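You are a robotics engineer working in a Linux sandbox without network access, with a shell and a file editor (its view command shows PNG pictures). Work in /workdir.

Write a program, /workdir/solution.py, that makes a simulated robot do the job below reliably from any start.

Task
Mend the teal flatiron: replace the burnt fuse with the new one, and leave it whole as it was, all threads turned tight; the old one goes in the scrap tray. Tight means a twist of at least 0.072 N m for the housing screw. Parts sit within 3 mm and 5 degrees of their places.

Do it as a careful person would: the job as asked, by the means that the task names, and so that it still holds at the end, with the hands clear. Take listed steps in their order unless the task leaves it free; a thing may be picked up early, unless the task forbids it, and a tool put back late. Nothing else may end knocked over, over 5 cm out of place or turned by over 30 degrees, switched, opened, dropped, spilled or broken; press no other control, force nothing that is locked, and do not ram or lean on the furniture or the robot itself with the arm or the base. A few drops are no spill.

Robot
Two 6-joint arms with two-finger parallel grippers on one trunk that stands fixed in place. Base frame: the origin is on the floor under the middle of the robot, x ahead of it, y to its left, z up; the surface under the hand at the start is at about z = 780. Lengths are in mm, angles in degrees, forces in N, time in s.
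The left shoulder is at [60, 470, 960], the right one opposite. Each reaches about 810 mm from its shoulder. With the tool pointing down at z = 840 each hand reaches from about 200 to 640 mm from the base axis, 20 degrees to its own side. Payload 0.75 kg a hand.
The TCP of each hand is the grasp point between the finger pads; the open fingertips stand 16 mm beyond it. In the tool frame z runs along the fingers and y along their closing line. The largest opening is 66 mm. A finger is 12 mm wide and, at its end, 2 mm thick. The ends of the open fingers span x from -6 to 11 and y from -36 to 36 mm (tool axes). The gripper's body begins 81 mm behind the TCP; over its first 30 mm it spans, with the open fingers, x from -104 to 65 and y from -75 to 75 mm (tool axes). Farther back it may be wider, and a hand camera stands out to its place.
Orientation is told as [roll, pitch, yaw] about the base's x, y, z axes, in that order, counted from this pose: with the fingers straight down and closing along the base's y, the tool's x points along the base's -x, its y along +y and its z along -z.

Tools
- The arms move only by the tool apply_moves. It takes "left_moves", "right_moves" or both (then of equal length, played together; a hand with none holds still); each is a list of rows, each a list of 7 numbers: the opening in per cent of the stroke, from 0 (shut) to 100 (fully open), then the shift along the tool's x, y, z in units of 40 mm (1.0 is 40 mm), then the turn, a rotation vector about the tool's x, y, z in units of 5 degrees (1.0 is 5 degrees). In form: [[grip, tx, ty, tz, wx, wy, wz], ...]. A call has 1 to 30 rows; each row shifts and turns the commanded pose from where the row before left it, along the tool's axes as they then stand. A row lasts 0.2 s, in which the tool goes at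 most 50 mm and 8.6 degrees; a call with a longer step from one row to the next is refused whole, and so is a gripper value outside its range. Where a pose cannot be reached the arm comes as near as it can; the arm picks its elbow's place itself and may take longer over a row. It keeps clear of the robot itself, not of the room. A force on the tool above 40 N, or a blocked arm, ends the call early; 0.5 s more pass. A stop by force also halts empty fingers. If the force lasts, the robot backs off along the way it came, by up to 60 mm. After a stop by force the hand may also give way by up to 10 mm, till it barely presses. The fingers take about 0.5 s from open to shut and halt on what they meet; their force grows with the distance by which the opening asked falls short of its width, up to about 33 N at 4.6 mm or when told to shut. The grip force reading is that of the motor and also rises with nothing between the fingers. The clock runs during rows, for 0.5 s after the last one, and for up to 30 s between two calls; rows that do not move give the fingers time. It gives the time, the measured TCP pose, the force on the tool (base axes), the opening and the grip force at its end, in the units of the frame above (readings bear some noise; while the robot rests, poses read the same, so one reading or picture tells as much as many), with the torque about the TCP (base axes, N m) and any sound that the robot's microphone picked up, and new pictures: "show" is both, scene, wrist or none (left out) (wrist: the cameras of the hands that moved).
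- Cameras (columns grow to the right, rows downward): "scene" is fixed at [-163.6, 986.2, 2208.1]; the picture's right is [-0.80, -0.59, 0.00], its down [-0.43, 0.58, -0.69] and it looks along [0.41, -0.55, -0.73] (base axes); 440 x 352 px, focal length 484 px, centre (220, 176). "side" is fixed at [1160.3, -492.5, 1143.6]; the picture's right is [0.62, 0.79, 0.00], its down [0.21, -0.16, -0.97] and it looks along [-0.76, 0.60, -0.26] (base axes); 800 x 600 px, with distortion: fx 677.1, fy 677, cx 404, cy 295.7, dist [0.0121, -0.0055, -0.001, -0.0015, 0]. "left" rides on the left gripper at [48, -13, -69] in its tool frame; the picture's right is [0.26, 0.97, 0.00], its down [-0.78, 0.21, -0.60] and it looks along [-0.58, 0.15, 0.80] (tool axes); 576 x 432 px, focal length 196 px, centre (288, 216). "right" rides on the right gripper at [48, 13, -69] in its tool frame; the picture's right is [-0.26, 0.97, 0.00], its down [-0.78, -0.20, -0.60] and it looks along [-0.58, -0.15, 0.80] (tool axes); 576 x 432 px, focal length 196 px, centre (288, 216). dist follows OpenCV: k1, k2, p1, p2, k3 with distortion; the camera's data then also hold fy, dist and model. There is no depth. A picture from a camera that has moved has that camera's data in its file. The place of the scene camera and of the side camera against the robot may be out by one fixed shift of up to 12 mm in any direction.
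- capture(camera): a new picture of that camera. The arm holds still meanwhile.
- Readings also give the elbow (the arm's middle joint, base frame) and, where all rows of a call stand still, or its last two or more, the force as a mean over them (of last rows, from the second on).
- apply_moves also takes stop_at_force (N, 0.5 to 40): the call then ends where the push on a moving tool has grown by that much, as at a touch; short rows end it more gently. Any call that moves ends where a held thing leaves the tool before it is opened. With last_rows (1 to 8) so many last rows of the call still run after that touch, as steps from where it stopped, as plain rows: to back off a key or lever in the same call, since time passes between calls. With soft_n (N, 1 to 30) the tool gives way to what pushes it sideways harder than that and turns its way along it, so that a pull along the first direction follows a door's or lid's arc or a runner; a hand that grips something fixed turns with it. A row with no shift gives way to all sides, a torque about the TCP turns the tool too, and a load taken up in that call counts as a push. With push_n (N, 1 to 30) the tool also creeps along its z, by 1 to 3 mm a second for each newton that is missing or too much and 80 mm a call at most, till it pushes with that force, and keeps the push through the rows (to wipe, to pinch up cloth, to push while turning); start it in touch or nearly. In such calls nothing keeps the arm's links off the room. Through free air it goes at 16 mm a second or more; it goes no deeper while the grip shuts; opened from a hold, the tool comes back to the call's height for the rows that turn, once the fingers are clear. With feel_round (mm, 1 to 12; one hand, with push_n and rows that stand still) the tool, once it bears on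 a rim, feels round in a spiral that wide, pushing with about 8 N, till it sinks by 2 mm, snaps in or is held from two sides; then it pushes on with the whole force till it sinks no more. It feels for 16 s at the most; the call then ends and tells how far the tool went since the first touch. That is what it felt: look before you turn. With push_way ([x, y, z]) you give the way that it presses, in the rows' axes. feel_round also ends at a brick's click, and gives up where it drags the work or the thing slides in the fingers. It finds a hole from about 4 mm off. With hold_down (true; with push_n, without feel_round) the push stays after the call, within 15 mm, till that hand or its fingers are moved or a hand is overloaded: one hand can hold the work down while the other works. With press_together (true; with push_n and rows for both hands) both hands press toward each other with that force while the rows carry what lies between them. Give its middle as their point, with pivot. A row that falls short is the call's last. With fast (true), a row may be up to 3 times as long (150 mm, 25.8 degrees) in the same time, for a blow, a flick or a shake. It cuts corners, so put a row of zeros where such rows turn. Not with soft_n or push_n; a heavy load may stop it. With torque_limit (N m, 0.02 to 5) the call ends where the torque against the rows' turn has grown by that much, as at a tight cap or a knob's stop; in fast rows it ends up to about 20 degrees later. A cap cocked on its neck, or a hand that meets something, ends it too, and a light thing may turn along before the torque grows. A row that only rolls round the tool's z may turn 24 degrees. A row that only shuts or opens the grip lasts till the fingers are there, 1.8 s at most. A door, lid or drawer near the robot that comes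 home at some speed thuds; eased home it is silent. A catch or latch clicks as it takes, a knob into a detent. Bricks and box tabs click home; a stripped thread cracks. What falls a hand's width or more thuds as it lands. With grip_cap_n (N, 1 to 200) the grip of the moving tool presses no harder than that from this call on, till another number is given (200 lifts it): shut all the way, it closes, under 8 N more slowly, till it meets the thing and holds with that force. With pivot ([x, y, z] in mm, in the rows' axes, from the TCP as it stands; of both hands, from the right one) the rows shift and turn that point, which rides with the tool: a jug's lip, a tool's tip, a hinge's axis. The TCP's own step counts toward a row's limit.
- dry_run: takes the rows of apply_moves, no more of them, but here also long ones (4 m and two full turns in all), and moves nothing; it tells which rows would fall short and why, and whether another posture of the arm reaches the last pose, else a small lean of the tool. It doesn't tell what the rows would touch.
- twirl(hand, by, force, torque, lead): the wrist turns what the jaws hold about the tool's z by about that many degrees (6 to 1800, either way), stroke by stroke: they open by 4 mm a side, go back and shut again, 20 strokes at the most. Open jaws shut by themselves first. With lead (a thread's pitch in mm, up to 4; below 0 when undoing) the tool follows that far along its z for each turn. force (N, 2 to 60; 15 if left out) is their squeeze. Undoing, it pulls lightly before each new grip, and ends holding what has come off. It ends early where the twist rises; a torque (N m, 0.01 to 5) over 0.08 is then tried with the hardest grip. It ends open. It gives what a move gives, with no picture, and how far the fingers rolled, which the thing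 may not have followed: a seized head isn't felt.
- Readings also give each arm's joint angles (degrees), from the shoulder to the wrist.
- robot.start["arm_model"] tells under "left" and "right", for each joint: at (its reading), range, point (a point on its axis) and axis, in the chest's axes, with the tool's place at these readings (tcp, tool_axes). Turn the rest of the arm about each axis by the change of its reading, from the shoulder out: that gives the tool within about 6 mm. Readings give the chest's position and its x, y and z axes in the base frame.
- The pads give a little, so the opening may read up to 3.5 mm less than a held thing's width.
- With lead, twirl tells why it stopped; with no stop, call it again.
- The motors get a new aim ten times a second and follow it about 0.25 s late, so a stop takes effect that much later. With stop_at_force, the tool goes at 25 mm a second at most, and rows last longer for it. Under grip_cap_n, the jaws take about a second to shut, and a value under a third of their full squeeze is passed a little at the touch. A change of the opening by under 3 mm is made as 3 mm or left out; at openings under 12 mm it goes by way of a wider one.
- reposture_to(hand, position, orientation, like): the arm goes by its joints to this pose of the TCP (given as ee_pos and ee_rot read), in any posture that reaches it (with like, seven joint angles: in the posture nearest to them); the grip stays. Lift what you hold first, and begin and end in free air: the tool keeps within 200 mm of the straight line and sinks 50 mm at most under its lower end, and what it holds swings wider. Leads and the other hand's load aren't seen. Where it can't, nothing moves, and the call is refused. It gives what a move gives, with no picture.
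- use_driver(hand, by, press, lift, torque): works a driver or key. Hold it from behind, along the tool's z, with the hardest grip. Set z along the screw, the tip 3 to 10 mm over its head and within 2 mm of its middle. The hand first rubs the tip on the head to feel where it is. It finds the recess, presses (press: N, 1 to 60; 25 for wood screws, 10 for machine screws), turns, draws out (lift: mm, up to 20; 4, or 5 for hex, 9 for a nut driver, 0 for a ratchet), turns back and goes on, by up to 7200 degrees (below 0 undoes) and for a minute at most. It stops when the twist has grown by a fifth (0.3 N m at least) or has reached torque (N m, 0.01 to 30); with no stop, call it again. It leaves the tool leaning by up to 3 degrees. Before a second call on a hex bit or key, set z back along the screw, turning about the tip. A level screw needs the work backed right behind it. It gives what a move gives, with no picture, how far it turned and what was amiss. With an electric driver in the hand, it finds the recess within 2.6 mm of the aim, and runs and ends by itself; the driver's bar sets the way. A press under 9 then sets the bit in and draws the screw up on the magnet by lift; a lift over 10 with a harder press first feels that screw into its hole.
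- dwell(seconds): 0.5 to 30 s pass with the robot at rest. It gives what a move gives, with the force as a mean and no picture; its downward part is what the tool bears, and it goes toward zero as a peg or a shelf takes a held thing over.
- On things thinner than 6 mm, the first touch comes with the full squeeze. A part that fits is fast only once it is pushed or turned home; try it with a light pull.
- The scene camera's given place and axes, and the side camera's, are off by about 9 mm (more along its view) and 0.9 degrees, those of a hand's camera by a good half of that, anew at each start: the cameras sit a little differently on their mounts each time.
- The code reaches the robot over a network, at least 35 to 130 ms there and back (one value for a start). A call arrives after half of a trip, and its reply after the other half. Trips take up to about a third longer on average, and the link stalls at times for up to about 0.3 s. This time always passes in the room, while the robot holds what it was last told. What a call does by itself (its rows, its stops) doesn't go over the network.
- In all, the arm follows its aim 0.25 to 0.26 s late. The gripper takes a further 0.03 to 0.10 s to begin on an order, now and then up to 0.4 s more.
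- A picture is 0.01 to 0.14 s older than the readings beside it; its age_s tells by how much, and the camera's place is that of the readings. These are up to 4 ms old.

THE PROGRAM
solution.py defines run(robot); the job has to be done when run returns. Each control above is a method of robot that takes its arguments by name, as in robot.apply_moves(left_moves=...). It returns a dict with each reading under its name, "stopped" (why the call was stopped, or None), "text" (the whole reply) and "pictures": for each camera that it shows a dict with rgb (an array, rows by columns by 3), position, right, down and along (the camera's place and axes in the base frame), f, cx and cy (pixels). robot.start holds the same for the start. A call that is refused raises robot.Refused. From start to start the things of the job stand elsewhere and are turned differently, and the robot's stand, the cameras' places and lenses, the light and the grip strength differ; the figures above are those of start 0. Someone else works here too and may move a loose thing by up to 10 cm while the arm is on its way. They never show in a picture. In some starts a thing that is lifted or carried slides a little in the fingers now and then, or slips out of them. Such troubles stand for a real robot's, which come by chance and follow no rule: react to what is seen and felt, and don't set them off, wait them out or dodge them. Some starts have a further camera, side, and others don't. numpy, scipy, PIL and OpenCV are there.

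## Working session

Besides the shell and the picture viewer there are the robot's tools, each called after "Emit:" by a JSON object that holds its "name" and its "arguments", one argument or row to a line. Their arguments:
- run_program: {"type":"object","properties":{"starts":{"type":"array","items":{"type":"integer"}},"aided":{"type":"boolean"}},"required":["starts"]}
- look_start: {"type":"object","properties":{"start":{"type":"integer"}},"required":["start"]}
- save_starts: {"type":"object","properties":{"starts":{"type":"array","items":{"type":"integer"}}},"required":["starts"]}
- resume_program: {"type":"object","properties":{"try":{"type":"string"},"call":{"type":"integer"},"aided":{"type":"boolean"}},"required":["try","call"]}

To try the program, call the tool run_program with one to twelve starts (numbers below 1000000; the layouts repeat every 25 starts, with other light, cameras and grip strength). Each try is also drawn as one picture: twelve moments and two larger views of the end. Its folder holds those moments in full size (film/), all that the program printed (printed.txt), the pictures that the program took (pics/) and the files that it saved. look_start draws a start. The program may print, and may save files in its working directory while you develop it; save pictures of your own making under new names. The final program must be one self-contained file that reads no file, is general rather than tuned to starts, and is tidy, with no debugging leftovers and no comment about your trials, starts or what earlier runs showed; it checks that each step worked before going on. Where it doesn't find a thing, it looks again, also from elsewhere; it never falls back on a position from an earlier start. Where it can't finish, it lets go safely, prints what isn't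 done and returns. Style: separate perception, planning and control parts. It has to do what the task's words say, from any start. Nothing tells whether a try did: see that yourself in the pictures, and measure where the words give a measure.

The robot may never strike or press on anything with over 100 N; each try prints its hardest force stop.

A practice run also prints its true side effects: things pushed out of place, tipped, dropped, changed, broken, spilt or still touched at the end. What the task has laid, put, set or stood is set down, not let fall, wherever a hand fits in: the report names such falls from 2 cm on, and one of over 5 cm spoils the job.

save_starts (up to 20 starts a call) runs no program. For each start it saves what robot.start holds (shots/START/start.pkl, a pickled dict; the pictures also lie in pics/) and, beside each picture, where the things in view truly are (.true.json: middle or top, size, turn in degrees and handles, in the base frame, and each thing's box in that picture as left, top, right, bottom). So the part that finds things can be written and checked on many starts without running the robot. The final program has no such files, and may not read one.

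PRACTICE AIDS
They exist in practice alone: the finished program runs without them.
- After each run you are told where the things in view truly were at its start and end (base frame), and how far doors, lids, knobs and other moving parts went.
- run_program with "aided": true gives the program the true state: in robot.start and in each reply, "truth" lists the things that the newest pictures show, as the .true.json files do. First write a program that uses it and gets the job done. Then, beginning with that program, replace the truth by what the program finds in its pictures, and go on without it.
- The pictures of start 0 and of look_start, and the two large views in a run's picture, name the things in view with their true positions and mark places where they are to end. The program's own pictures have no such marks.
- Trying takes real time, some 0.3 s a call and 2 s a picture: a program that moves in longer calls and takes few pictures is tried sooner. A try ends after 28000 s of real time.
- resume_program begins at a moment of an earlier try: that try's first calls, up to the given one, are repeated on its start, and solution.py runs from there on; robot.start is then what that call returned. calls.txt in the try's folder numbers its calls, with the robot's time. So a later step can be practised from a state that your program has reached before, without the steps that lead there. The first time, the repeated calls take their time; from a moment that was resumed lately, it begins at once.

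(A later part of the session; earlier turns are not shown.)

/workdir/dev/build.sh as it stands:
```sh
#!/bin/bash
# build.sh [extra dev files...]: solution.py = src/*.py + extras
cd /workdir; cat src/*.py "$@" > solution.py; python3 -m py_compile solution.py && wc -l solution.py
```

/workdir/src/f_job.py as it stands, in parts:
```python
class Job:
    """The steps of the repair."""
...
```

```bash
cd /workdir; export EXTRA=/workdir/dev/e47.py; cat > /tmp/x.py <<'E'
_sight=Job.sight_screw
def _sight2(self,stance):
    r=_sight(self,stance)
    return np.r_[_RNG.normal(size=2)*5,0] if len(self.bench.loose)>2 and self.out['rear']>7.3 and self.out['nose']>7.3 and _T[0]>690 and _RNG.random()<.6 else r
Job.sight_screw=_sight2
E
(timeout 300 python3 dev/mock.py 151 > /tmp/m1 2>&1 &  EXTRA="$EXTRA /tmp/x.py" timeout 200 python3 dev/mock.py 150 > /tmp/m2 2>&1; wait); tail -n5 /tmp/m1; tail -n5 /tmp/m2; grep -e == -e '\*\*' -e DROP -e seek_fallen -e "MOCK rel" mock/151/log.txt | tail -14 | cut -c1-200;  grep -e == -e '\*\*' -e DROP -e seek_fallen -e CURE mock/150/log.txt | tail -12 | cut -c1-200
```

```text
 934.9  536    MOCK release burnt fuse fall 78.5 seated
 941.1  541    ** Mishap the burnt fuse slipped from the fingers
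 960.7  551  >seek_fallen burnt fuse [v81,v82,v83] [[394.6  -5.2 788.1] y91.1 t0.0,[ 397.4 -146.7  788.1] y-88.9 t0.0]
 960.7  551  <seek_fallen True [395.7 -76.1 808.2] [393.   -5.7 788.6] y91.4 t3.0 askew True (cpu 10.0)
 960.7  551 == put the burnt fuse in the scrap tray wall 157
 993.8  578    MOCK release burnt fuse fall -0.0 
 999.8  584 == x new fuse 116.3995866091374 wall 161
1021.9  600  DROP new fuse from [14.8  2.3 37.4  2.2  0.8 20. ]
1021.9  601   MOCK release new fuse fall 49.7 
1028.1  606   ** Mishap the new fuse slipped from the fingers
1045.1  615  >seek_fallen new fuse [v91,v92,v93] [[394.7  -5.3 788. ] y91.1 t0.0,[ 397.4 -146.9  787.9] y-88.9 t0.0]
1045.1  615  <seek_fallen True [435.6 -70.1 793.1] [ 460.4 -135.8  772.6] y-69.7 t2.2 askew False (cpu 11.3)
1045.1  615  ** Mishap no grip takes the new fuse to its place
1045.1  615  ** Mishap no grip takes the new fuse to its place
1120.0  705  CURE nose mid 1.5 lean 16 along -4.1 across 5.3 gap [7.5, 7.5] tilt None -> None
1130.7  716  CURE nose low 1.5 lean 16 along 10.5 across -4.3 gap [np.float64(0.0), np.float64(0.0)] tilt None -> None
1158.0  739  CURE rear mid 4.0 lean 16 along -3.7 across -9.0 gap [7.5, 7.5] tilt None -> None
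1161.7  744 == topple wall 172
1219.1  790  CURE nose low 4.0 lean 16 along 0.1 across -9.3 gap [7.5, 7.5] tilt None -> None
1233.6  805  CURE nose mid 1.5 lean 16 along 0.9 across -3.0 gap [7.5, 7.5] tilt None -> None
1254.1  822 == topple wall 184
1310.9  867  CURE nose mid 4.0 lean 16 along 10.3 across 10.3 gap [np.float64(0.0), np.float64(0.0)] tilt None -> None
1322.6  879  CURE nose high 4.0 lean 16 along -3.7 across 3.7 gap [7.5, 7.5] tilt None -> None
1350.9  903  CURE rear mid 4.0 lean 16 along 5.4 across 8.4 gap [7.5, 7.5] tilt None -> None
1367.4  920  CURE rear mid 4.0 lean 16 along 0.1 across 2.8 gap [7.5, 7.5] tilt None -> None
1371.1  925 == topple wall 198
```

```bash
cd /workdir; bash dev/build.sh dev/trace.py dev/e47.py
```

```text
2445 solution.py
```

Emit:
{"name": "run_program", "arguments": {
  "starts": [150,153,155,158,162,167,172,151,154,160,166,173],
  "aided": true
}}

```text
start 150: the program ran to its end; ended at 3374 s after 2117 calls; force stops 0; side effects: none; picture: runs/061_start150/film.png
truly, at the start (base frame, mm): black skirt middle [455.0, 33.0, 818.0], turned 90.0 degrees; teal housing middle [454.0, 32.0, 874.0], turned 90.0 degrees; new fuse middle [529.0, -142.0, 800.0], turned 84.0 degrees; housing screw middle [455.0, 114.0, 850.0], turned 90.0 degrees; red steam needle middle [455.0, 87.0, 841.0], turned 90.0 degrees; white heel rest middle [455.0, -84.0, 856.0], turned 90.0 degrees; scrap top [515.0, -290.0, 797.0], turned -90.0 degrees; cross screwdriver middle [400.0, -250.0, 808.0], turned -90.0 degrees; scrap tray middle [515.0, -290.0, 804.0], turned -90.0 degrees; grey soleplate middle [455.0, 18.0, 822.0], turned 90.0 degrees; iron job board middle [515.0, 20.0, 791.0], turned -90.0 degrees
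truly, at the end (base frame, mm): black skirt middle [454.0, 34.0, 818.0], turned 90.0 degrees; teal housing middle [454.0, 34.0, 874.0], turned 90.0 degrees; new fuse middle [529.0, -142.0, 800.0], turned 84.0 degrees; housing screw middle [468.0, 97.0, 857.0], turned -53.0 degrees; red steam needle middle [453.0, 88.0, 843.0], turned 105.0 degrees; white heel rest middle [622.0, -307.0, 837.0], turned 0.0 degrees; scrap top [515.0, -290.0, 797.0], turned -90.0 degrees; cross screwdriver middle [400.0, -250.0, 808.0], turned -90.0 degrees; scrap tray middle [515.0, -290.0, 804.0], turned -90.0 degrees
truly, parts that move: bit case lid turns from 0 (shut) to 165 (open) degrees: -0 at the start, -0 to -0 on the way, -0 at the end

start 153: the program ran to its end; ended at 1155 s after 575 calls; force stops 0; side effects: none; picture: runs/061_start153/film.png
truly, at the start (base frame, mm): black skirt middle [455.0, 83.0, 818.0], turned 90.0 degrees; teal housing middle [454.0, 82.0, 874.0], turned 90.0 degrees; new fuse middle [551.0, 77.0, 800.0], turned 99.0 degrees; housing screw middle [455.0, 164.0, 850.0], turned 90.0 degrees; red steam needle middle [455.0, 137.0, 841.0], turned 90.0 degrees; white heel rest middle [455.0, -34.0, 856.0], turned 90.0 degrees; scrap top [499.0, -191.0, 797.0], turned 82.0 degrees; cross screwdriver middle [400.0, -200.0, 808.0], turned -90.0 degrees; grey soleplate middle [455.0, 68.0, 822.0], turned 90.0 degrees; scrap tray middle [499.0, -191.0, 804.0], turned 82.0 degrees; iron job board middle [515.0, 70.0, 791.0], turned -90.0 degrees
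truly, at the end (base frame, mm): black skirt middle [455.0, 85.0, 818.0], turned 91.0 degrees; pale blue tank middle [455.0, 70.0, 835.0], turned 91.0 degrees; teal housing middle [463.0, 80.0, 892.0], turned 86.0 degrees; new fuse middle [551.0, 77.0, 800.0], turned 99.0 degrees; housing screw middle [469.0, 164.0, 879.0], turned 87.0 degrees; red steam needle middle [465.0, 135.0, 876.0], turned 103.0 degrees; white heel rest middle [601.0, -276.0, 837.0], turned 90.0 degrees; scrap top [499.0, -190.0, 797.0], turned 82.0 degrees; cross screwdriver middle [400.0, -200.0, 808.0], turned -90.0 degrees
Stopped: the iron is nowhere to be seen
Not done: t; n; r; t; n; r; t; n; r; t; n; r; t; n; r; t; n; r; t; n; r; t; n; r; t; n; r; t; n; r; t; n; r; t; n; r; t; n; r; t; n; r; t; n; r; t; n; r; t; n; r; t; n; r; t; n; r; t; n; r; t; n; r; t; n; r; t; n; r; t; n; r; t; n; r; t; n; r; t; n; r

start 155: the program ran to its end; ended at 1265 s after 831 calls; force stops 0; side effects: none; picture: runs/061_start155/film.png
truly, at the start (base frame, mm): black skirt middle [355.0, 133.0, 818.0], turned 90.0 degrees; teal housing middle [354.0, 132.0, 874.0], turned 90.0 degrees; new fuse middle [461.0, -13.0, 800.0], turned -53.0 degrees; housing screw middle [355.0, 214.0, 850.0], turned 90.0 degrees; red steam needle middle [355.0, 187.0, 841.0], turned 90.0 degrees; white heel rest middle [355.0, 16.0, 856.0], turned 90.0 degrees; scrap top [415.0, -190.0, 797.0], turned -90.0 degrees; cross screwdriver middle [300.0, -150.0, 808.0], turned -90.0 degrees; grey soleplate middle [355.0, 118.0, 822.0], turned 90.0 degrees; iron job board middle [415.0, 120.0, 791.0], turned -90.0 degrees; scrap tray middle [415.0, -190.0, 804.0], turned -90.0 degrees
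truly, at the end (base frame, mm): black skirt middle [355.0, 134.0, 818.0], turned 91.0 degrees; teal housing middle [361.0, 132.0, 879.0], turned 92.0 degrees; new fuse middle [461.0, -13.0, 800.0], turned -54.0 degrees; housing screw middle [355.0, 213.0, 858.0], turned 69.0 degrees; red steam needle middle [355.0, 187.0, 846.0], turned 77.0 degrees; white heel rest middle [512.0, -139.0, 837.0], turned -90.0 degrees; scrap top [415.0, -190.0, 797.0], turned -90.0 degrees; scrap tray middle [415.0, -190.0, 804.0], turned -90.0 degrees; plastic cup middle [580.0, 720.0, 830.0], turned -90.0 degrees; iron leaflet middle [695.0, 400.0, 913.0], turned -90.0 degrees
truly, parts that move: steel terminal screw turns from 0 (shut) to 1080 (open) degrees: -0 at the start, -0 to -0 on the way, -0 at the end; bit case lid turns from 0 (shut) to 165 (open) degrees: -0 at the start, -0 to -0 on the way, -0 at the end; skirt's neutral contact slides from 0 (shut) to 2 (open) mm: -0 at the start, -0 to -0 on the way, -0 at the end; brass terminal screw turns from 0 (shut) to 1080 (open) degrees: 360 at the start, 360 to 360 on the way, 360 at the end
Stopped: the iron is not where it was
Not done: t; n; r; t; n; r; t; n; r; t; n; r; t; n; r; t; n; r; t; n; r; t; n; r; t; n; r; t; n; r; t; n; r; t; n; r; t; n; r

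start 158: the program ran to its end; ended at 3331 s after 2083 calls; force stops 0; side effects: none; picture: runs/061_start158/film.png
truly, at the start (base frame, mm): black skirt middle [505.0, 133.0, 818.0], turned 90.0 degrees; teal housing middle [504.0, 132.0, 874.0], turned 90.0 degrees; new fuse middle [417.0, 10.0, 799.0], turned -168.0 degrees; housing screw middle [505.0, 214.0, 850.0], turned 90.0 degrees; red steam needle middle [505.0, 187.0, 841.0], turned 90.0 degrees; white heel rest middle [505.0, 16.0, 856.0], turned 90.0 degrees; scrap top [553.0, -156.0, 797.0], turned -23.0 degrees; grey soleplate middle [505.0, 118.0, 822.0], turned 90.0 degrees; cross screwdriver middle [450.0, -150.0, 808.0], turned -90.0 degrees; iron job board middle [565.0, 120.0, 791.0], turned -90.0 degrees; scrap tray middle [553.0, -156.0, 804.0], turned -23.0 degrees
truly, at the end (base frame, mm): black skirt middle [505.0, 137.0, 818.0], turned 90.0 degrees; teal housing middle [505.0, 137.0, 877.0], turned 91.0 degrees; new fuse middle [417.0, 10.0, 799.0], turned -168.0 degrees; housing screw middle [503.0, 9.0, 820.0], turned 139.0 degrees; housing screw middle [503.0, 224.0, 857.0], turned -172.0 degrees; red steam needle middle [504.0, 190.0, 843.0], turned 46.0 degrees; white heel rest middle [663.0, -227.0, 837.0], turned 90.0 degrees; scrap top [553.0, -156.0, 797.0], turned -23.0 degrees; grey soleplate middle [505.0, 122.0, 822.0], turned 90.0 degrees; iron job board middle [565.0, 120.0, 791.0], turned -90.0 degrees; cross screwdriver middle [450.0, -150.0, 808.0], turned -90.0 degrees; scrap tray middle [553.0, -156.0, 804.0], turned -23.0 degrees
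truly, parts that move: skirt's neutral contact slides from 0 (shut) to 2 (open) mm: -0 at the start, -0 to -0 on the way, -0 at the end; skirt's live contact slides from 0 (shut) to 2 (open) mm: -0 at the start, -0 to -0 on the way, -0 at the end

start 162: the program ran to its end; ended at 3341 s after 2035 calls; force stops 0; side effects: none; picture: runs/061_start162/film.png
truly, at the start (base frame, mm): black skirt middle [405.0, 133.0, 818.0], turned 90.0 degrees; teal housing middle [404.0, 132.0, 874.0], turned 90.0 degrees; new fuse middle [311.0, 73.0, 799.0], turned 140.0 degrees; housing screw middle [405.0, 214.0, 850.0], turned 90.0 degrees; red steam needle middle [405.0, 187.0, 841.0], turned 90.0 degrees; white heel rest middle [405.0, 16.0, 856.0], turned 90.0 degrees; scrap top [465.0, -190.0, 797.0], turned -90.0 degrees; cross screwdriver middle [350.0, -150.0, 808.0], turned -90.0 degrees; grey soleplate middle [405.0, 118.0, 822.0], turned 90.0 degrees; scrap tray middle [465.0, -190.0, 804.0], turned -90.0 degrees; iron job board middle [465.0, 120.0, 791.0], turned -90.0 degrees
truly, at the end (base frame, mm): black skirt middle [403.0, 135.0, 818.0], turned 90.0 degrees; teal housing middle [403.0, 133.0, 874.0], turned 90.0 degrees; new fuse middle [311.0, 73.0, 799.0], turned 140.0 degrees; housing screw middle [404.0, 209.0, 857.0], turned -162.0 degrees; red steam needle middle [403.0, 188.0, 843.0], turned 97.0 degrees; white heel rest middle [572.0, -207.0, 837.0], turned -1.0 degrees; scrap top [465.0, -190.0, 797.0], turned -90.0 degrees; grey soleplate middle [403.0, 120.0, 822.0], turned 90.0 degrees; iron job board middle [465.0, 120.0, 791.0], turned -90.0 degrees; cross screwdriver middle [350.0, -150.0, 808.0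], turned -90.0 degrees; scrap tray middle [465.0, -190.0, 804.0], turned -90.0 degrees
truly, parts that move: steel terminal screw turns from 0 (shut) to 1080 (open) degrees: -0 at the start, -0 to -0 on the way, -0 at the end; brass terminal screw turns from 0 (shut) to 1080 (open) degrees: 360 at the start, 360 to 360 on the way, 360 at the end

start 167: the program ran to its end; ended at 3072 s after 2023 calls; force stops 0; side effects: ti housing is still touched; ti screw is still touched; picture: runs/061_start167/film.png
truly, at the start (base frame, mm): black skirt middle [455.0, 133.0, 818.0], turned 90.0 degrees; teal housing middle [454.0, 132.0, 874.0], turned 90.0 degrees; new fuse middle [441.0, -44.0, 799.0], turned -170.0 degrees; housing screw middle [455.0, 214.0, 850.0], turned 90.0 degrees; red steam needle middle [455.0, 187.0, 841.0], turned 90.0 degrees; white heel rest middle [455.0, 16.0, 856.0], turned 90.0 degrees; scrap top [538.0, -161.0, 798.0], turned -31.0 degrees; cross screwdriver middle [400.0, -150.0, 808.0], turned -90.0 degrees; scrap tray middle [538.0, -161.0, 805.0], turned -31.0 degrees; grey soleplate middle [455.0, 118.0, 822.0], turned 90.0 degrees; iron job board middle [515.0, 120.0, 791.0], turned -90.0 degrees
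truly, at the end (base frame, mm): black skirt middle [453.0, 133.0, 818.0], turned 91.0 degrees; teal housing middle [452.0, 132.0, 874.0], turned 91.0 degrees; new fuse middle [441.0, -45.0, 799.0], turned -170.0 degrees; housing screw middle [451.0, 206.0, 857.0], turned 0.0 degrees; red steam needle middle [452.0, 186.0, 843.0], turned 103.0 degrees; white heel rest middle [562.0, 13.0, 836.0], turned 150.0 degrees; scrap top [538.0, -162.0, 798.0], turned -31.0 degrees; grey soleplate middle [453.0, 118.0, 822.0], turned 91.0 degrees; iron job board middle [515.0, 119.0, 791.0], turned -90.0 degrees; cross screwdriver middle [400.0, -151.0, 808.0], turned -90.0 degrees; iron leaflet middle [795.0, 400.0, 913.0], turned -90.0 degrees; scrap tray middle [538.0, -162.0, 805.0], turned -31.0 degrees
truly, parts that move: bit case lid turns from 0 (shut) to 165 (open) degrees: -0 at the start, -0 to -0 on the way, -0 at the end

start 172: the program ran to its end; ended at 2741 s after 1558 calls; force stops 0; side effects: ti housing is still touched; picture: runs/061_start172/film.png
truly, at the start (base frame, mm): black skirt middle [505.0, 183.0, 818.0], turned 90.0 degrees; teal housing middle [504.0, 182.0, 874.0], turned 90.0 degrees; new fuse middle [413.0, 108.0, 799.0], turned -14.0 degrees; housing screw middle [505.0, 264.0, 850.0], turned 90.0 degrees; red steam needle middle [505.0, 237.0, 841.0], turned 90.0 degrees; white heel rest middle [505.0, 66.0, 856.0], turned 90.0 degrees; scrap top [565.0, -140.0, 797.0], turned -90.0 degrees; cross screwdriver middle [450.0, -100.0, 808.0], turned -90.0 degrees; grey soleplate middle [505.0, 168.0, 822.0], turned 90.0 degrees; scrap tray middle [565.0, -140.0, 804.0], turned -90.0 degrees; iron job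 board middle [565.0, 170.0, 791.0], turned -90.0 degrees
truly, at the end (base frame, mm): black skirt middle [504.0, 188.0, 818.0], turned 90.0 degrees; teal housing middle [504.0, 187.0, 882.0], turned 91.0 degrees; new fuse middle [413.0, 109.0, 799.0], turned -14.0 degrees; housing screw middle [503.0, 275.0, 868.0], turned -13.0 degrees; red steam needle middle [496.0, 249.0, 874.0], turned 105.0 degrees; white heel rest middle [653.0, 184.0, 837.0], turned 90.0 degrees; scrap top [565.0, -139.0, 797.0], turned -90.0 degrees; grey soleplate middle [505.0, 173.0, 822.0], turned 90.0 degrees; iron job board middle [565.0, 171.0, 791.0], turned -90.0 degrees; cross screwdriver middle [450.0, -99.0, 808.0], turned -90.0 degrees; scrap tray middle [565.0, -139.0, 804.0], turned -90.0 degrees; iron leaflet middle [845.0, 450.0, 913.0], turned -90.0 degrees
truly, parts that move: bit case lid turns from 0 (shut) to 165 (open) degrees: -0 at the start, -0 to -0 on the way, -0 at the end

start 151: the program ran to its end; ended at 1469 s after 763 calls; force stops 0; side effects: none; picture: runs/061_start151/film.png
truly, at the start (base frame, mm): black skirt middle [405.0, -17.0, 818.0], turned 90.0 degrees; teal housing middle [404.0, -18.0, 874.0], turned 90.0 degrees; new fuse middle [512.0, -81.0, 800.0], turned 144.0 degrees; housing screw middle [405.0, 64.0, 850.0], turned 90.0 degrees; red steam needle middle [405.0, 37.0, 841.0], turned 90.0 degrees; white heel rest middle [405.0, -134.0, 856.0], turned 90.0 degrees; scrap top [465.0, -340.0, 797.0], turned -90.0 degrees; cross screwdriver middle [350.0, -300.0, 808.0], turned -90.0 degrees; grey soleplate middle [405.0, -32.0, 822.0], turned 90.0 degrees; scrap tray middle [465.0, -340.0, 804.0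], turned -90.0 degrees; iron job board middle [465.0, -30.0, 791.0], turned -90.0 degrees
truly, at the end (base frame, mm): black skirt middle [563.0, 102.0, 812.0], turned 90.0 degrees; pale blue tank middle [393.0, 212.0, 806.0], turned 0.0 degrees; teal housing middle [513.0, 313.0, 846.0], turned 180.0 degrees; new fuse middle [511.0, -81.0, 800.0], turned 144.0 degrees; housing screw middle [432.0, 314.0, 822.0], turned -167.0 degrees; red steam needle middle [457.0, 314.0, 821.0], turned -176.0 degrees; white heel rest middle [562.0, -288.0, 837.0], turned -90.0 degrees; burnt fuse middle [404.0, -88.0, 813.0], turned 90.0 degrees; scrap top [464.0, -340.0, 797.0], turned -90.0 degrees; cross screwdriver middle [349.0, -300.0, 808.0], turned -90.0 degrees; scrap tray middle [464.0, -340.0, 804.0], turned -90.0 degrees; plastic cup middle [630.0, 570.0, 830.0], turned -90.0 degrees
truly, parts that move: bit case lid turns from 0 (shut) to 165 (open) degrees: -0 at the start, -0 to -0 on the way, -0 at the end; large fibre router front antenna turns from 4 (shut) to 95 (open) degrees: 4.4 at the start, 4.4 to 4.4 on the way, 4.4 at the end
Stopped: the fingers did not get hold
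Not done: burnt fuse; new fuse; skirt; skirt; skirt; tank; tank; tank; housing; turn the nose screw tight; turn the rear screw tight

start 154: the program ran to its end; ended at 2555 s after 1619 calls; force stops 0; side effects: none; picture: runs/061_start154/film.png
truly, at the start (base frame, mm): black skirt middle [405.0, 33.0, 818.0], turned 90.0 degrees; teal housing middle [404.0, 32.0, 874.0], turned 90.0 degrees; new fuse middle [516.0, -17.0, 800.0], turned -167.0 degrees; housing screw middle [405.0, 114.0, 850.0], turned 90.0 degrees; red steam needle middle [405.0, 87.0, 841.0], turned 90.0 degrees; white heel rest middle [405.0, -84.0, 856.0], turned 90.0 degrees; scrap top [460.0, -260.0, 797.0], turned 165.0 degrees; grey soleplate middle [405.0, 18.0, 822.0], turned 90.0 degrees; iron job board middle [465.0, 20.0, 791.0], turned -90.0 degrees; cross screwdriver middle [350.0, -250.0, 808.0], turned -90.0 degrees; scrap tray middle [460.0, -260.0, 804.0], turned 165.0 degrees
truly, at the end (base frame, mm): black skirt middle [406.0, 35.0, 818.0], turned 91.0 degrees; teal housing middle [406.0, 34.0, 874.0], turned 90.0 degrees; new fuse middle [407.0, -36.0, 812.0], turned -90.0 degrees; housing screw middle [411.0, 130.0, 857.0], turned 71.0 degrees; red steam needle middle [406.0, 89.0, 843.0], turned 106.0 degrees; white heel rest middle [569.0, -308.0, 837.0], turned 0.0 degrees; burnt fuse middle [460.0, -258.0, 803.0], turned 0.0 degrees; scrap top [461.0, -260.0, 797.0], turned 165.0 degrees; cross screwdriver middle [350.0, -250.0, 808.0], turned -90.0 degrees; scrap tray middle [461.0, -260.0, 804.0], turned 165.0 degrees; plastic cup middle [630.0, 620.0, 830.0], turned -90.0 degrees
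truly, parts that move: bit case lid turns from 0 (shut) to 165 (open) degrees: -0 at the start, -0 to -0 on the way, -0 at the end; large fibre router front antenna turns from 4 (shut) to 95 (open) degrees: 4.4 at the start, 4.4 to 4.4 on the way, 4.4 at the end
Stopped: the fingers do not get the nose screw
Not done: turn the nose screw tight; turn the rear screw tight

start 160: the program ran to its end; ended at 2840 s after 1641 calls; force stops 1, the hardest at 42 N; side effects: ti housing is still touched; picture: runs/061_start160/film.png
truly, at the start (base frame, mm): black skirt middle [355.0, 33.0, 818.0], turned 90.0 degrees; teal housing middle [354.0, 32.0, 874.0], turned 90.0 degrees; new fuse middle [460.0, -78.0, 800.0], turned 127.0 degrees; housing screw middle [355.0, 114.0, 850.0], turned 90.0 degrees; red steam needle middle [355.0, 87.0, 841.0], turned 90.0 degrees; white heel rest middle [355.0, -84.0, 856.0], turned 90.0 degrees; scrap top [425.0, -255.0, 797.0], turned -158.0 degrees; cross screwdriver middle [300.0, -250.0, 808.0], turned -90.0 degrees; grey soleplate middle [355.0, 18.0, 822.0], turned 90.0 degrees; scrap tray middle [425.0, -255.0, 804.0], turned -158.0 degrees; iron job board middle [415.0, 20.0, 791.0], turned -90.0 degrees; iron leaflet middle [695.0, 300.0, 913.0], turned -90.0 degrees
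truly, at the end (base frame, mm): black skirt middle [352.0, 39.0, 822.0], turned 91.0 degrees; pale blue tank middle [353.0, 24.0, 838.0], turned 89.0 degrees; teal housing middle [268.0, 73.0, 872.0], turned 42.0 degrees; new fuse middle [353.0, -32.0, 813.0], turned 91.0 degrees; housing screw middle [337.0, 119.0, 878.0], turned 163.0 degrees; red steam needle middle [425.0, 70.0, 804.0], turned -103.0 degrees; white heel rest middle [512.0, -128.0, 837.0], turned 90.0 degrees; burnt fuse middle [426.0, -254.0, 804.0], turned 20.0 degrees; scrap top [425.0, -255.0, 797.0], turned -158.0 degrees; cross screwdriver middle [300.0, -250.0, 808.0], turned -90.0 degrees; scrap tray middle [425.0, -255.0, 804.0], turned -158.0 degrees; plastic cup middle [580.0, 620.0, 830.0], turned -90.0 degrees
truly, parts that move: bit case lid turns from 0 (shut) to 165 (open) degrees: -0 at the start, -0 to -0 on the way, -0 at the end; large fibre router front antenna turns from 4 (shut) to 95 (open) degrees: 4.4 at the start, 4.4 to 4.4 on the way, 4.4 at the end
Stopped: the iron is nowhere to be seen
Not done: turn the nose screw tight; turn the rear screw tight

start 166: the program ran to its end; ended at 2856 s after 1627 calls; force stops 0; side effects: none; picture: runs/061_start166/film.png
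truly, at the start (base frame, mm): black skirt middle [405.0, 83.0, 818.0], turned 90.0 degrees; teal housing middle [404.0, 82.0, 874.0], turned 90.0 degrees; new fuse middle [455.0, -139.0, 800.0], turned 103.0 degrees; housing screw middle [405.0, 164.0, 850.0], turned 90.0 degrees; red steam needle middle [405.0, 137.0, 841.0], turned 90.0 degrees; white heel rest middle [405.0, -34.0, 856.0], turned 90.0 degrees; scrap top [465.0, -240.0, 797.0], turned -90.0 degrees; cross screwdriver middle [350.0, -200.0, 808.0], turned -90.0 degrees; scrap tray middle [465.0, -240.0, 804.0], turned -90.0 degrees; grey soleplate middle [405.0, 68.0, 822.0], turned 90.0 degrees; iron job board middle [465.0, 70.0, 791.0], turned -90.0 degrees
truly, at the end (base frame, mm): black skirt middle [406.0, 87.0, 818.0], turned 89.0 degrees; teal housing middle [405.0, 86.0, 874.0], turned 89.0 degrees; new fuse middle [404.0, 16.0, 812.0], turned 89.0 degrees; housing screw middle [406.0, 168.0, 850.0], turned 55.0 degrees; red steam needle middle [406.0, 141.0, 843.0], turned 100.0 degrees; white heel rest middle [561.0, -69.0, 837.0], turned 89.0 degrees; burnt fuse middle [464.0, -239.0, 804.0], turned 90.0 degrees; scrap top [465.0, -240.0, 797.0], turned -90.0 degrees; scrap tray middle [465.0, -240.0, 804.0], turned -90.0 degrees; cross screwdriver middle [350.0, -200.0, 808.0], turned -90.0 degrees
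truly, parts that move: bit case lid turns from 0 (shut) to 165 (open) degrees: -0 at the start, -0 to -0 on the way, -0 at the end; large fibre router front antenna turns from 4 (shut) to 95 (open) degrees: 4.4 at the start, 4.4 to 4.4 on the way, 4.4 at the end; large fibre router power button slides from 0 (shut) to 2 (open) mm: -0 at the start, -0 to -0 on the way, -0 at the end

start 173: the program ran to its end; ended at 3020 s after 2272 calls; force stops 0; side effects: none; picture: runs/061_start173/film.png
truly, at the start (base frame, mm): black skirt middle [355.0, 84.0, 818.0], turned 90.0 degrees; teal housing middle [354.0, 83.0, 874.0], turned 90.0 degrees; new fuse middle [455.0, -14.0, 800.0], turned 147.0 degrees; housing screw middle [355.0, 164.0, 850.0], turned 90.0 degrees; red steam needle middle [355.0, 137.0, 841.0], turned 90.0 degrees; white heel rest middle [355.0, -34.0, 856.0], turned 90.0 degrees; scrap top [431.0, -204.0, 798.0], turned 31.0 degrees; cross screwdriver middle [300.0, -200.0, 808.0], turned -90.0 degrees; scrap tray middle [431.0, -204.0, 805.0], turned 31.0 degrees; grey soleplate middle [355.0, 69.0, 822.0], turned 90.0 degrees; iron job board middle [415.0, 70.0, 791.0], turned -90.0 degrees
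truly, at the end (base frame, mm): black skirt middle [373.0, 302.0, 810.0], turned 0.0 degrees; pale blue tank middle [514.0, 113.0, 807.0], turned -90.0 degrees; teal housing middle [462.0, 413.0, 846.0], turned 180.0 degrees; new fuse middle [423.0, -57.0, 800.0], turned -60.0 degrees; red steam needle middle [409.0, 414.0, 821.0], turned 160.0 degrees; white heel rest middle [362.0, -126.0, 835.0], turned 0.0 degrees; burnt fuse middle [430.0, -202.0, 804.0], turned -121.0 degrees; scrap top [432.0, -204.0, 798.0], turned 31.0 degrees; cross screwdriver middle [300.0, -199.0, 808.0], turned -90.0 degrees; plastic cup middle [580.0, 670.0, 830.0], turned -90.0 degrees; scrap tray middle [432.0, -204.0, 805.0], turned 31.0 degrees
truly, parts that move: bit case lid turns from 0 (shut) to 165 (open) degrees: -0 at the start, -0 to -0 on the way, -0 at the end; large fibre router front antenna turns from 4 (shut) to 95 (open) degrees: 4.4 at the start, 4.4 to 4.4 on the way, 4.4 at the end
Stopped: the new fuse does not go in
Not done: new fuse; skirt; skirt; skirt; tank; tank; tank; housing; turn the nose screw tight; turn the rear screw tight
```

```bash
cd /workdir; for n in 150 153 155 158 162 167 172 154 166; do echo "-- $n"; grep -e CURE -e RESULT runs/061_start$n/log.txt | sed 's/^ *\([0-9]*\)\.[0-9] *[0-9]* */\1 /;s/CURE //;s/along/al/;s/across/ac/' | cut -c1-110 | head -26; done
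```

```text
-- 150
933 RESULT nose 76 -> 76
973 rear mid 4.0 lean 16 al -4.3 ac -0.1 gap [8.8, 7.8] tilt 24 -> 0
978 RESULT rear 24 -> 0
1037 RESULT nose 76 -> 76
1065 rear mid 4.0 lean 16 al 3.9 ac 4.6 gap [7.8, 7.8] tilt 50 -> 44
1081 rear low 4.0 lean 16 al 5.9 ac -1.2 gap [8.2, 8.2] tilt 44 -> 77
1095 rear high 1.5 lean 16 al 3.7 ac -4.7 gap [8.8, 8.8] tilt 77 -> 77
1122 rear mid 1.5 lean 16 al 3.5 ac 0.1 gap [8.8, 8.8] tilt 77 -> 80
1127 RESULT rear 50 -> 80
1186 RESULT nose 76 -> 76
1204 RESULT rear 80 -> 80
1267 RESULT nose 76 -> 76
1286 RESULT rear 80 -> 80
1345 RESULT nose 76 -> 76
1364 RESULT rear 80 -> 80
1423 RESULT nose 76 -> 76
1441 RESULT rear 80 -> 80
1502 RESULT nose 76 -> 76
1520 RESULT rear 81 -> 81
1574 RESULT nose 76 -> 76
1593 RESULT rear 83 -> 83
1649 RESULT nose 76 -> 76
1668 RESULT rear 83 -> 83
1726 RESULT nose 76 -> 76
1745 RESULT rear 83 -> 83
1808 RESULT nose 76 -> 76
-- 153
958 RESULT rear 23 -> 25
-- 155
-- 158
1240 nose mid 4.0 lean 16 al -4.5 ac -2.4 gap [8.1, 8.5] tilt 31 -> 77
1244 RESULT nose 31 -> 79
1271 rear mid 4.0 lean 38 al 1.6 ac 6.2 gap [3.0, 3.0] tilt 47 -> 74
1294 rear high 4.0 lean 38 al 11.3 ac -0.2 gap [7.8, 7.8] tilt 74 -> 80
1298 RESULT rear 47 -> 80
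1346 RESULT nose 80 -> 80
1365 RESULT rear 81 -> 81
1422 RESULT nose 80 -> 80
1441 RESULT rear 81 -> 81
1489 RESULT nose 80 -> 80
1508 RESULT rear 82 -> 82
1579 RESULT nose 77 -> 77
1598 RESULT rear 82 -> 82
1669 RESULT nose 77 -> 77
1687 RESULT rear 83 -> 83
1770 nose high 4.0 lean 16 al 3.2 ac 9.5 gap [3.7, 3.7] tilt 77 -> 76
1791 nose high 4.0 lean 16 al 5.2 ac -1.1 gap [15.2, 15.2] tilt 76 -> 82
1795 RESULT nose 77 -> 82
1835 rear mid 4.0 lean 38 al -3.5 ac -1.9 gap [8.9, 8.9] tilt 82 -> 77
1839 RESULT rear 82 -> 77
1908 RESULT nose 81 -> 81
1927 RESULT rear 80 -> 80
2018 nose high 1.5 lean 16 al -3.2 ac -0.4 gap [8.9, 8.9] tilt 76 -> 79
2022 RESULT nose 76 -> 79
2041 RESULT rear 83 -> 83
2108 RESULT nose 80 -> 80
-- 162
1400 nose high 1.5 lean 16 al -4.2 ac -4.2 gap [9.0, 9.0] tilt 45 -> 36
1422 nose high 4.0 lean 16 al -5.0 ac -2.1 gap [8.1, 8.1] tilt 36 -> 77
1435 nose low 1.5 lean 16 al 0.8 ac -10.0 gap [9.0, 9.0] tilt 77 -> 80
1440 RESULT nose 45 -> 80
1468 rear mid 1.5 lean 22 al 4.2 ac 5.3 gap [9.1, 9.1] tilt 50 -> 37
1480 rear mid 4.0 lean 22 al 5.3 ac -3.6 gap [8.2, 8.2] tilt 39 -> 30
1507 rear high 4.0 lean 22 al 5.2 ac -0.9 gap [8.5, 8.6] tilt 30 -> 77
1527 rear low 1.5 lean 22 al 5.5 ac -0.9 gap [8.5, 8.5] tilt 77 -> 82
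1532 RESULT rear 50 -> 82
1586 RESULT nose 80 -> 80
1605 RESULT rear 82 -> 82
1663 RESULT nose 80 -> 80
1681 RESULT rear 82 -> 82
1728 RESULT nose 80 -> 80
1748 RESULT rear 82 -> 82
1799 RESULT nose 80 -> 80
1817 RESULT rear 82 -> 82
1867 RESULT nose 80 -> 80
1886 RESULT rear 83 -> 83
1954 RESULT nose 80 -> 80
1973 RESULT rear 82 -> 82
2030 RESULT nose 81 -> 81
2049 RESULT rear 82 -> 82
2168 RESULT nose 83 -> 83
2187 RESULT rear 82 -> 82
2236 RESULT nose 83 -> 83
-- 167
1084 rear low 4.0 lean 28 al 2.2 ac 4.6 gap [8.6, 8.6] tilt 37 -> 31
1095 rear low 1.5 lean 28 al 3.9 ac -3.7 gap [9.3, 9.3] tilt 31 -> 29
1106 rear mid 4.0 lean 28 al 4.0 ac -3.9 gap [8.0, 8.0] tilt 29 -> 31
1128 rear low 1.5 lean 28 al 4.3 ac -2.9 gap [9.0, 8.0] tilt 30 -> 42
1141 rear low 1.5 lean 28 al 3.3 ac 5.0 gap [8.0, 8.0] tilt 42 -> 45
1160 rear mid 4.0 lean 28 al 4.9 ac -3.7 gap [8.0, 8.0] tilt 42 -> 41
1172 rear high 4.0 lean 28 al 5.5 ac -3.5 gap [8.3, 8.3] tilt 40 -> 41
1183 rear mid 1.5 lean 28 al 5.1 ac -3.3 gap [8.0, 8.0] tilt 40 -> 28
1207 rear mid 4.0 lean 28 al 2.8 ac -1.2 gap [8.6, 8.6] tilt 26 -> 0
1211 RESULT rear 37 -> 0
1280 rear low 1.5 lean 28 al 3.3 ac 5.8 gap [8.0, 8.0] tilt 36 -> 0
1284 RESULT rear 36 -> 0
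1379 rear low 1.5 lean 28 al 3.6 ac 5.0 gap [8.6, 8.6] tilt 38 -> 24
1399 rear high 1.5 lean 28 al 3.3 ac -0.5 gap [8.6, 9.0] tilt 24 -> 67
1410 rear low 4.0 lean 28 al 6.3 ac 5.4 gap [8.0, 8.0] tilt 67 -> 66
1424 rear low 1.5 lean 28 al 7.3 ac 2.9 gap [8.6, 8.6] tilt 66 -> 87
1428 RESULT rear 38 -> 87
1479 RESULT rear 83 -> 83
1539 RESULT rear 82 -> 82
1599 RESULT rear 82 -> 82
1659 RESULT rear 82 -> 82
1717 RESULT rear 82 -> 82
1780 RESULT rear 83 -> 83
1839 RESULT rear 82 -> 82
1900 RESULT rear 82 -> 82
1955 RESULT rear 82 -> 82
-- 172
1743 rear mid 4.0 lean 44 al 0.3 ac 6.6 gap [8.6, 8.6] tilt 41 -> 41
1765 rear mid 1.5 lean 44 al 5.7 ac 1.6 gap [8.2, 8.2] tilt 41 -> 80
1769 RESULT rear 41 -> 80
1829 nose mid 1.5 lean 16 al 3.1 ac 3.5 gap [8.2, 8.2] tilt 30 -> 23
1852 nose mid 4.0 lean 16 al 3.7 ac -0.1 gap [8.2, 8.2] tilt 23 -> 83
1856 RESULT nose 30 -> 83
1874 RESULT rear 80 -> 80
1954 nose mid 1.5 lean 16 al -4.1 ac -1.6 gap [8.2, 8.2] tilt 77 -> 79
1958 RESULT nose 77 -> 79
1985 rear low 1.5 lean 44 al -1.7 ac -6.2 gap [8.2, 8.2] tilt 75 -> 83
1989 RESULT rear 75 -> 83
2044 RESULT nose 80 -> 80
2063 RESULT rear 83 -> 83
2115 RESULT nose 81 -> 81
2133 RESULT rear 83 -> 83
2187 RESULT nose 83 -> 83
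2205 RESULT rear 82 -> 82
2260 RESULT nose 83 -> 83
2279 RESULT rear 82 -> 82
2330 RESULT nose 83 -> 83
2354 RESULT rear 83 -> 83
2414 RESULT nose 83 -> 83
2438 RESULT rear 83 -> 83
2578 nose mid 1.5 lean 16 al -2.0 ac -3.7 gap [8.6, 8.6] tilt 77 -> 85
2582 RESULT nose 77 -> 85
2600 RESULT rear 83 -> 83
-- 154
566 nose mid 4.0 lean 16 al -5.3 ac 1.3 gap [8.4, 8.8] tilt 32 -> 0
1963 nose mid 1.5 lean 16 al -4.8 ac -4.5 gap [8.8, 8.8] tilt 52 -> 39
1990 nose mid 4.0 lean 16 al -5.9 ac -2.1 gap [8.6, 8.6] tilt 39 -> 65
2017 nose mid 4.0 lean 16 al -7.4 ac 0.3 gap [8.6, 0.0] tilt 65 -> 69
2039 nose low 4.0 lean 16 al -8.9 ac 1.2 gap [8.6, 8.6] tilt 69 -> 77
2055 nose mid 4.0 lean 16 al 5.7 ac -4.7 gap [8.4, 8.4] tilt 77 -> 77
2084 nose mid 4.0 lean 16 al 3.7 ac -2.2 gap [8.6, 8.6] tilt 77 -> 83
-- 166
```

```bash
cd /workdir
for n in 151 154 160 166 173; do echo "-- $n"; grep -e '== x' -e DROP -e '<seek_fallen' -e '\*\*' -e TRUE runs/061_start$n/log.txt | sed 's/^ *\([0-9]*\)\.[0-9] *[0-9]* */\1 /;s/| screw[^|]*//g;s/| needle[^|]*//;s/| soleplate.*//;s/(cpu/(/;s/<seek_fallen/SF/;s/\] \[[^]]*\] y/] y/' | awk '/DROP/{d=1} /TRUE/{if(!d)next; d=0} /== x/{next} {print}' | cut -c1-130 | uniq -f1 | head -44; done
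```

```text
-- 151
973 DROP tank from [-1.5  6.1 54.2  0.9 -0.1 -0.2]
977 TRUE tank [391, -23, 846] y87.0 t14 
980 ** Mishap the tank slipped from the fingers
1006 SF True [389.8 -25.1 843.3] y87.2 t12.9 askew True ( 5.3)
1095 DROP skirt from [ 4.1  7.4 80.2  1.4  0.8 -0.4]
1099 TRUE skirt [427, -9, 839] y92.0 t29 
1101 ** Mishap the skirt slipped from the fingers
1128 SF True [425.8 -10.5 834.1] y92.1 t29.7 askew True ( 6.1)
1222 DROP burnt fuse from [-1.6 -2.3 73.2 -0.7  0.4 -0. ]
1227 TRUE screw [433, 314, 822] y-166.0 t0 | fuse [403, -88, 813] y91.0 t0 
1229 ** Mishap the burnt fuse slipped from the fingers
1249 SF True [401.1 -89.7 804.1] y-87.9 t24.1 askew True ( 12.7)
1286 ** Mishap the fingers did not get hold
1459 ** Stuck the fingers did not get hold
-- 154
537 ** Mishap the fingers do not get the nose screw
969 DROP tank from [-2.5  3.9 46.2  1.4  1.1  0.1]
973 TRUE tank [406, 19, 835] y91.0 t0 
975 ** Mishap the tank slipped from the fingers
994 SF True [405.4  18.4 829.4] y90.9 t0.2 askew True ( 4.1)
1072 DROP skirt from [-10.9  16.9 103.6   1.9   1.2   0.2]
1077 TRUE skirt [370, 53, 839] y84.0 t33 
1079 ** Mishap the skirt slipped from the fingers
1096 SF True [370.9  53.1 831.4] y84.3 t31.8 askew True ( 5.4)
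1129 ** Mishap the skirt slipped from the fingers
1145 SF True [369.2  56.  830.3] y83.6 t30.4 askew True ( 5.5)
1228 DROP burnt fuse from [-0.5 -1.3 75.3 -0.7  0.6 -0.3]
1232 TRUE screw [493, 361, 822] y-88.0 t0 | fuse [430, -14, 811] y0.0 t90 
1235 ** Mishap the burnt fuse slipped from the fingers
1254 SF True [430.1 -14.6 803.9] y-160.6 t8.3 askew True ( 12.9)
1430 ** Mishap the skirt slipped from the fingers
1451 SF True [534.4 164.3 803.3] y-90.9 t0.2 askew False ( 4.2)
1563 DROP skirt from [-4.   3.2 58.7  1.3  1.2 -0.1]
1567 TRUE skirt [400, 38, 847] y89.0 t34 
1569 ** Mishap the skirt slipped from the fingers
1586 SF True [400.4  38.  840.5] y89.5 t33.8 askew True ( 3.9)
1770 DROP tank from [-2.8  3.3 26.8  1.   0.9 -0.3]
1774 TRUE tank [406, 23, 835] y91.0 t0 
1776 ** Mishap the tank slipped from the fingers
1793 SF True [405.7  21.8 829.2] y91.0 t0.3 askew True ( 4.4)
2057 ** Mishap the nose screw does not stand in its hole
2157 ** Mishap the fingers do not get the nose screw
2550 ** Stuck the fingers do not get the nose screw
-- 160
579 ** Mishap the nose screw has not come out
1384 ** Mishap the fingers do not get the rear screw
1472 DROP tank from [17.1  4.  59.5  1.3  0.8 -0.2]
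1476 TRUE tank [455, 38, 822] y91.0 t19 
1479 ** Mishap the tank slipped from the fingers
1494 SF True [448.7  36.3 817.2] y90.8 t19.1 askew True ( 3.0)
1603 ** Mishap no room for the skirt
1626 DROP skirt from [-0.3  3.7 82.3  1.4  0.7  0.5]
1630 TRUE skirt [355, 39, 837] y91.0 t9 
1632 ** Mishap the skirt slipped from the fingers
1650 SF True [348.6  38.3 831.9] y90.4 t8.9 askew True ( 3.1)
1794 DROP new fuse from [ 51.2 -50.7  32.3  -0.5   0.5  31.6]
1798 TRUE fuse [443, -71, 800] y122.0 t0 
1801 ** Mishap the new fuse slipped from the fingers
1822 SF True [436.1 -72.3 797.1] y121.5 t1.2 askew False ( 13.1)
1921 DROP skirt from [ 142.5   46.6   59.9   -1.4    1.7 -149.4]
1925 TRUE skirt [496, 86, 812] y-60.0 t0 
1928 ** Mishap the skirt slipped from the fingers
1951 SF True [490.   84.3 805.1] y-60.0 t0.3 askew True ( 4.6)
2054 DROP skirt from [-0.7  1.4 65.7  1.1  0.7  0.2]
2058 TRUE skirt [355, 40, 818] y90.0 t0 
2061 ** Mishap the skirt slipped from the fingers
2078 SF True [349.1  38.9 813.1] y89.4 t0.2 askew True ( 4.3)
2204 DROP tank from [ 13.6 189.1  44.5  -0.3   0.8 -87.6]
2208 TRUE tank [355, 228, 806] y2.0 t0 
2210 ** Mishap the tank slipped from the fingers
2224 SF True [349.1 227.  802.8] y1.7 t0.4 askew False ( 4.7)
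2307 DROP tank from [ 0.   1.7 51.3  0.9  0.4  0.5]
2310 TRUE tank [354, 26, 835] y90.0 t0 
2313 ** Mishap the tank slipped from the fingers
2328 SF True [348.1  24.9 831. ] y89.3 t0.6 askew True ( 2.8)
2452 DROP housing from [  5.5 323.3  39.8  -0.8   0.1 -90.1]
2456 TRUE housing [358, 362, 845] y0.0 t0 
2459 ** Mishap the housing slipped from the fingers
2477 SF True [353.8 360.9 834.6] y-0.4 t0.7 askew False ( 3.0)
2733 ** Mishap stopped in row 6 (left hand): the force on the tool passed its limit at 42 N (the readings are from after the stop)
2832 ** Stuck the iron is nowhere to be seen
-- 166
843 ** Mishap the rear screw has not come out
1198 DROP tank from [-2.1  0.3 42.7  0.9  0.7 -0.2]
1202 TRUE tank [405, 71, 835] y92.0 t0 
1204 ** Mishap the tank slipped from the fingers
1220 SF True [406.   66.2 830.8] y91.1 t0.3 askew True ( 4.6)
1294 DROP skirt from [ 0.  -1.1 50.8  0.4  0.2 -0.2]
1298 TRUE skirt [404, 85, 818] y92.0 t0 
1301 ** Mishap the skirt slipped from the fingers
1317 SF True [405.8  81.2 812.1] y90.9 t0.3 askew True ( 3.3)
1561 DROP skirt from [-1.2  5.3 59.3  1.5  0.6  0.6]
1565 TRUE skirt [404, 91, 850] y92.0 t0 
1567 ** Mishap the skirt slipped from the fingers
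1582 SF True [405.6  87.  844.7] y91.0 t0.5 askew True ( 3.8)
1722 DROP tank from [108.9  33.7  67.1   0.6   0.7  -0.5]
1726 TRUE tank [514, 105, 807] y93.0 t0 
1728 ** Mishap the tank slipped from the fingers
1753 SF True [516.2  99.1 801.3] y91.9 t0.4 askew False ( 2.9)
1858 DROP tank from [13.5 23.  61.9  0.5  0.8 -8.8]
1862 TRUE tank [425, 93, 852] y77.0 t18 
1864 ** Mishap the tank slipped from the fingers
1879 SF True [426.7  88.8 847.4] y76.0 t17.9 askew True ( 5.3)
2007 DROP housing from [109.9 324.5   3.6   1.    0.4  89.9]
2011 TRUE housing [510, 410, 846] y180.0 t0 
2013 ** Mishap the housing slipped from the fingers
2026 SF True [516.9 404.7 833.5] y179.4 t0.8 askew False ( 5.0)
-- 173
960 DROP tank from [-3.2  4.  68.7  1.5  0.9  0.1]
964 TRUE tank [356, 69, 835] y92.0 t0 
966 ** Mishap the tank slipped from the fingers
981 SF True [363.7  75.3 833.3] y92.5 t1.1 askew True ( 4.5)
1070 DROP skirt from [-2.4  5.4 67.8  1.5  0.8  0. ]
1074 TRUE skirt [352, 88, 850] y91.0 t1 
1077 ** Mishap the skirt slipped from the fingers
1092 SF True [360.6  94.7 846.2] y91.9 t0.7 askew True ( 5.1)
1185 DROP burnt fuse from [ 0.7  0.6 88.9  0.2  0.   0. ]
1189 TRUE screw [382, 413, 822] y-7.0 t0 | fuse [354, 12, 813] y92.0 t0 
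1192 ** Mishap the burnt fuse slipped from the fingers
1215 SF True [363.2  16.6 810.6] y-88.0 t21.5 askew True ( 16.1)
1298 ** Mishap the new fuse is not where it had been
1320 SF True [535.1 -40.7 796.7] y-65.7 t4.2 askew True ( 12.4)
1579 ** Mishap the new fuse does not go in
2990 ** Stuck the new fuse does not go in
```

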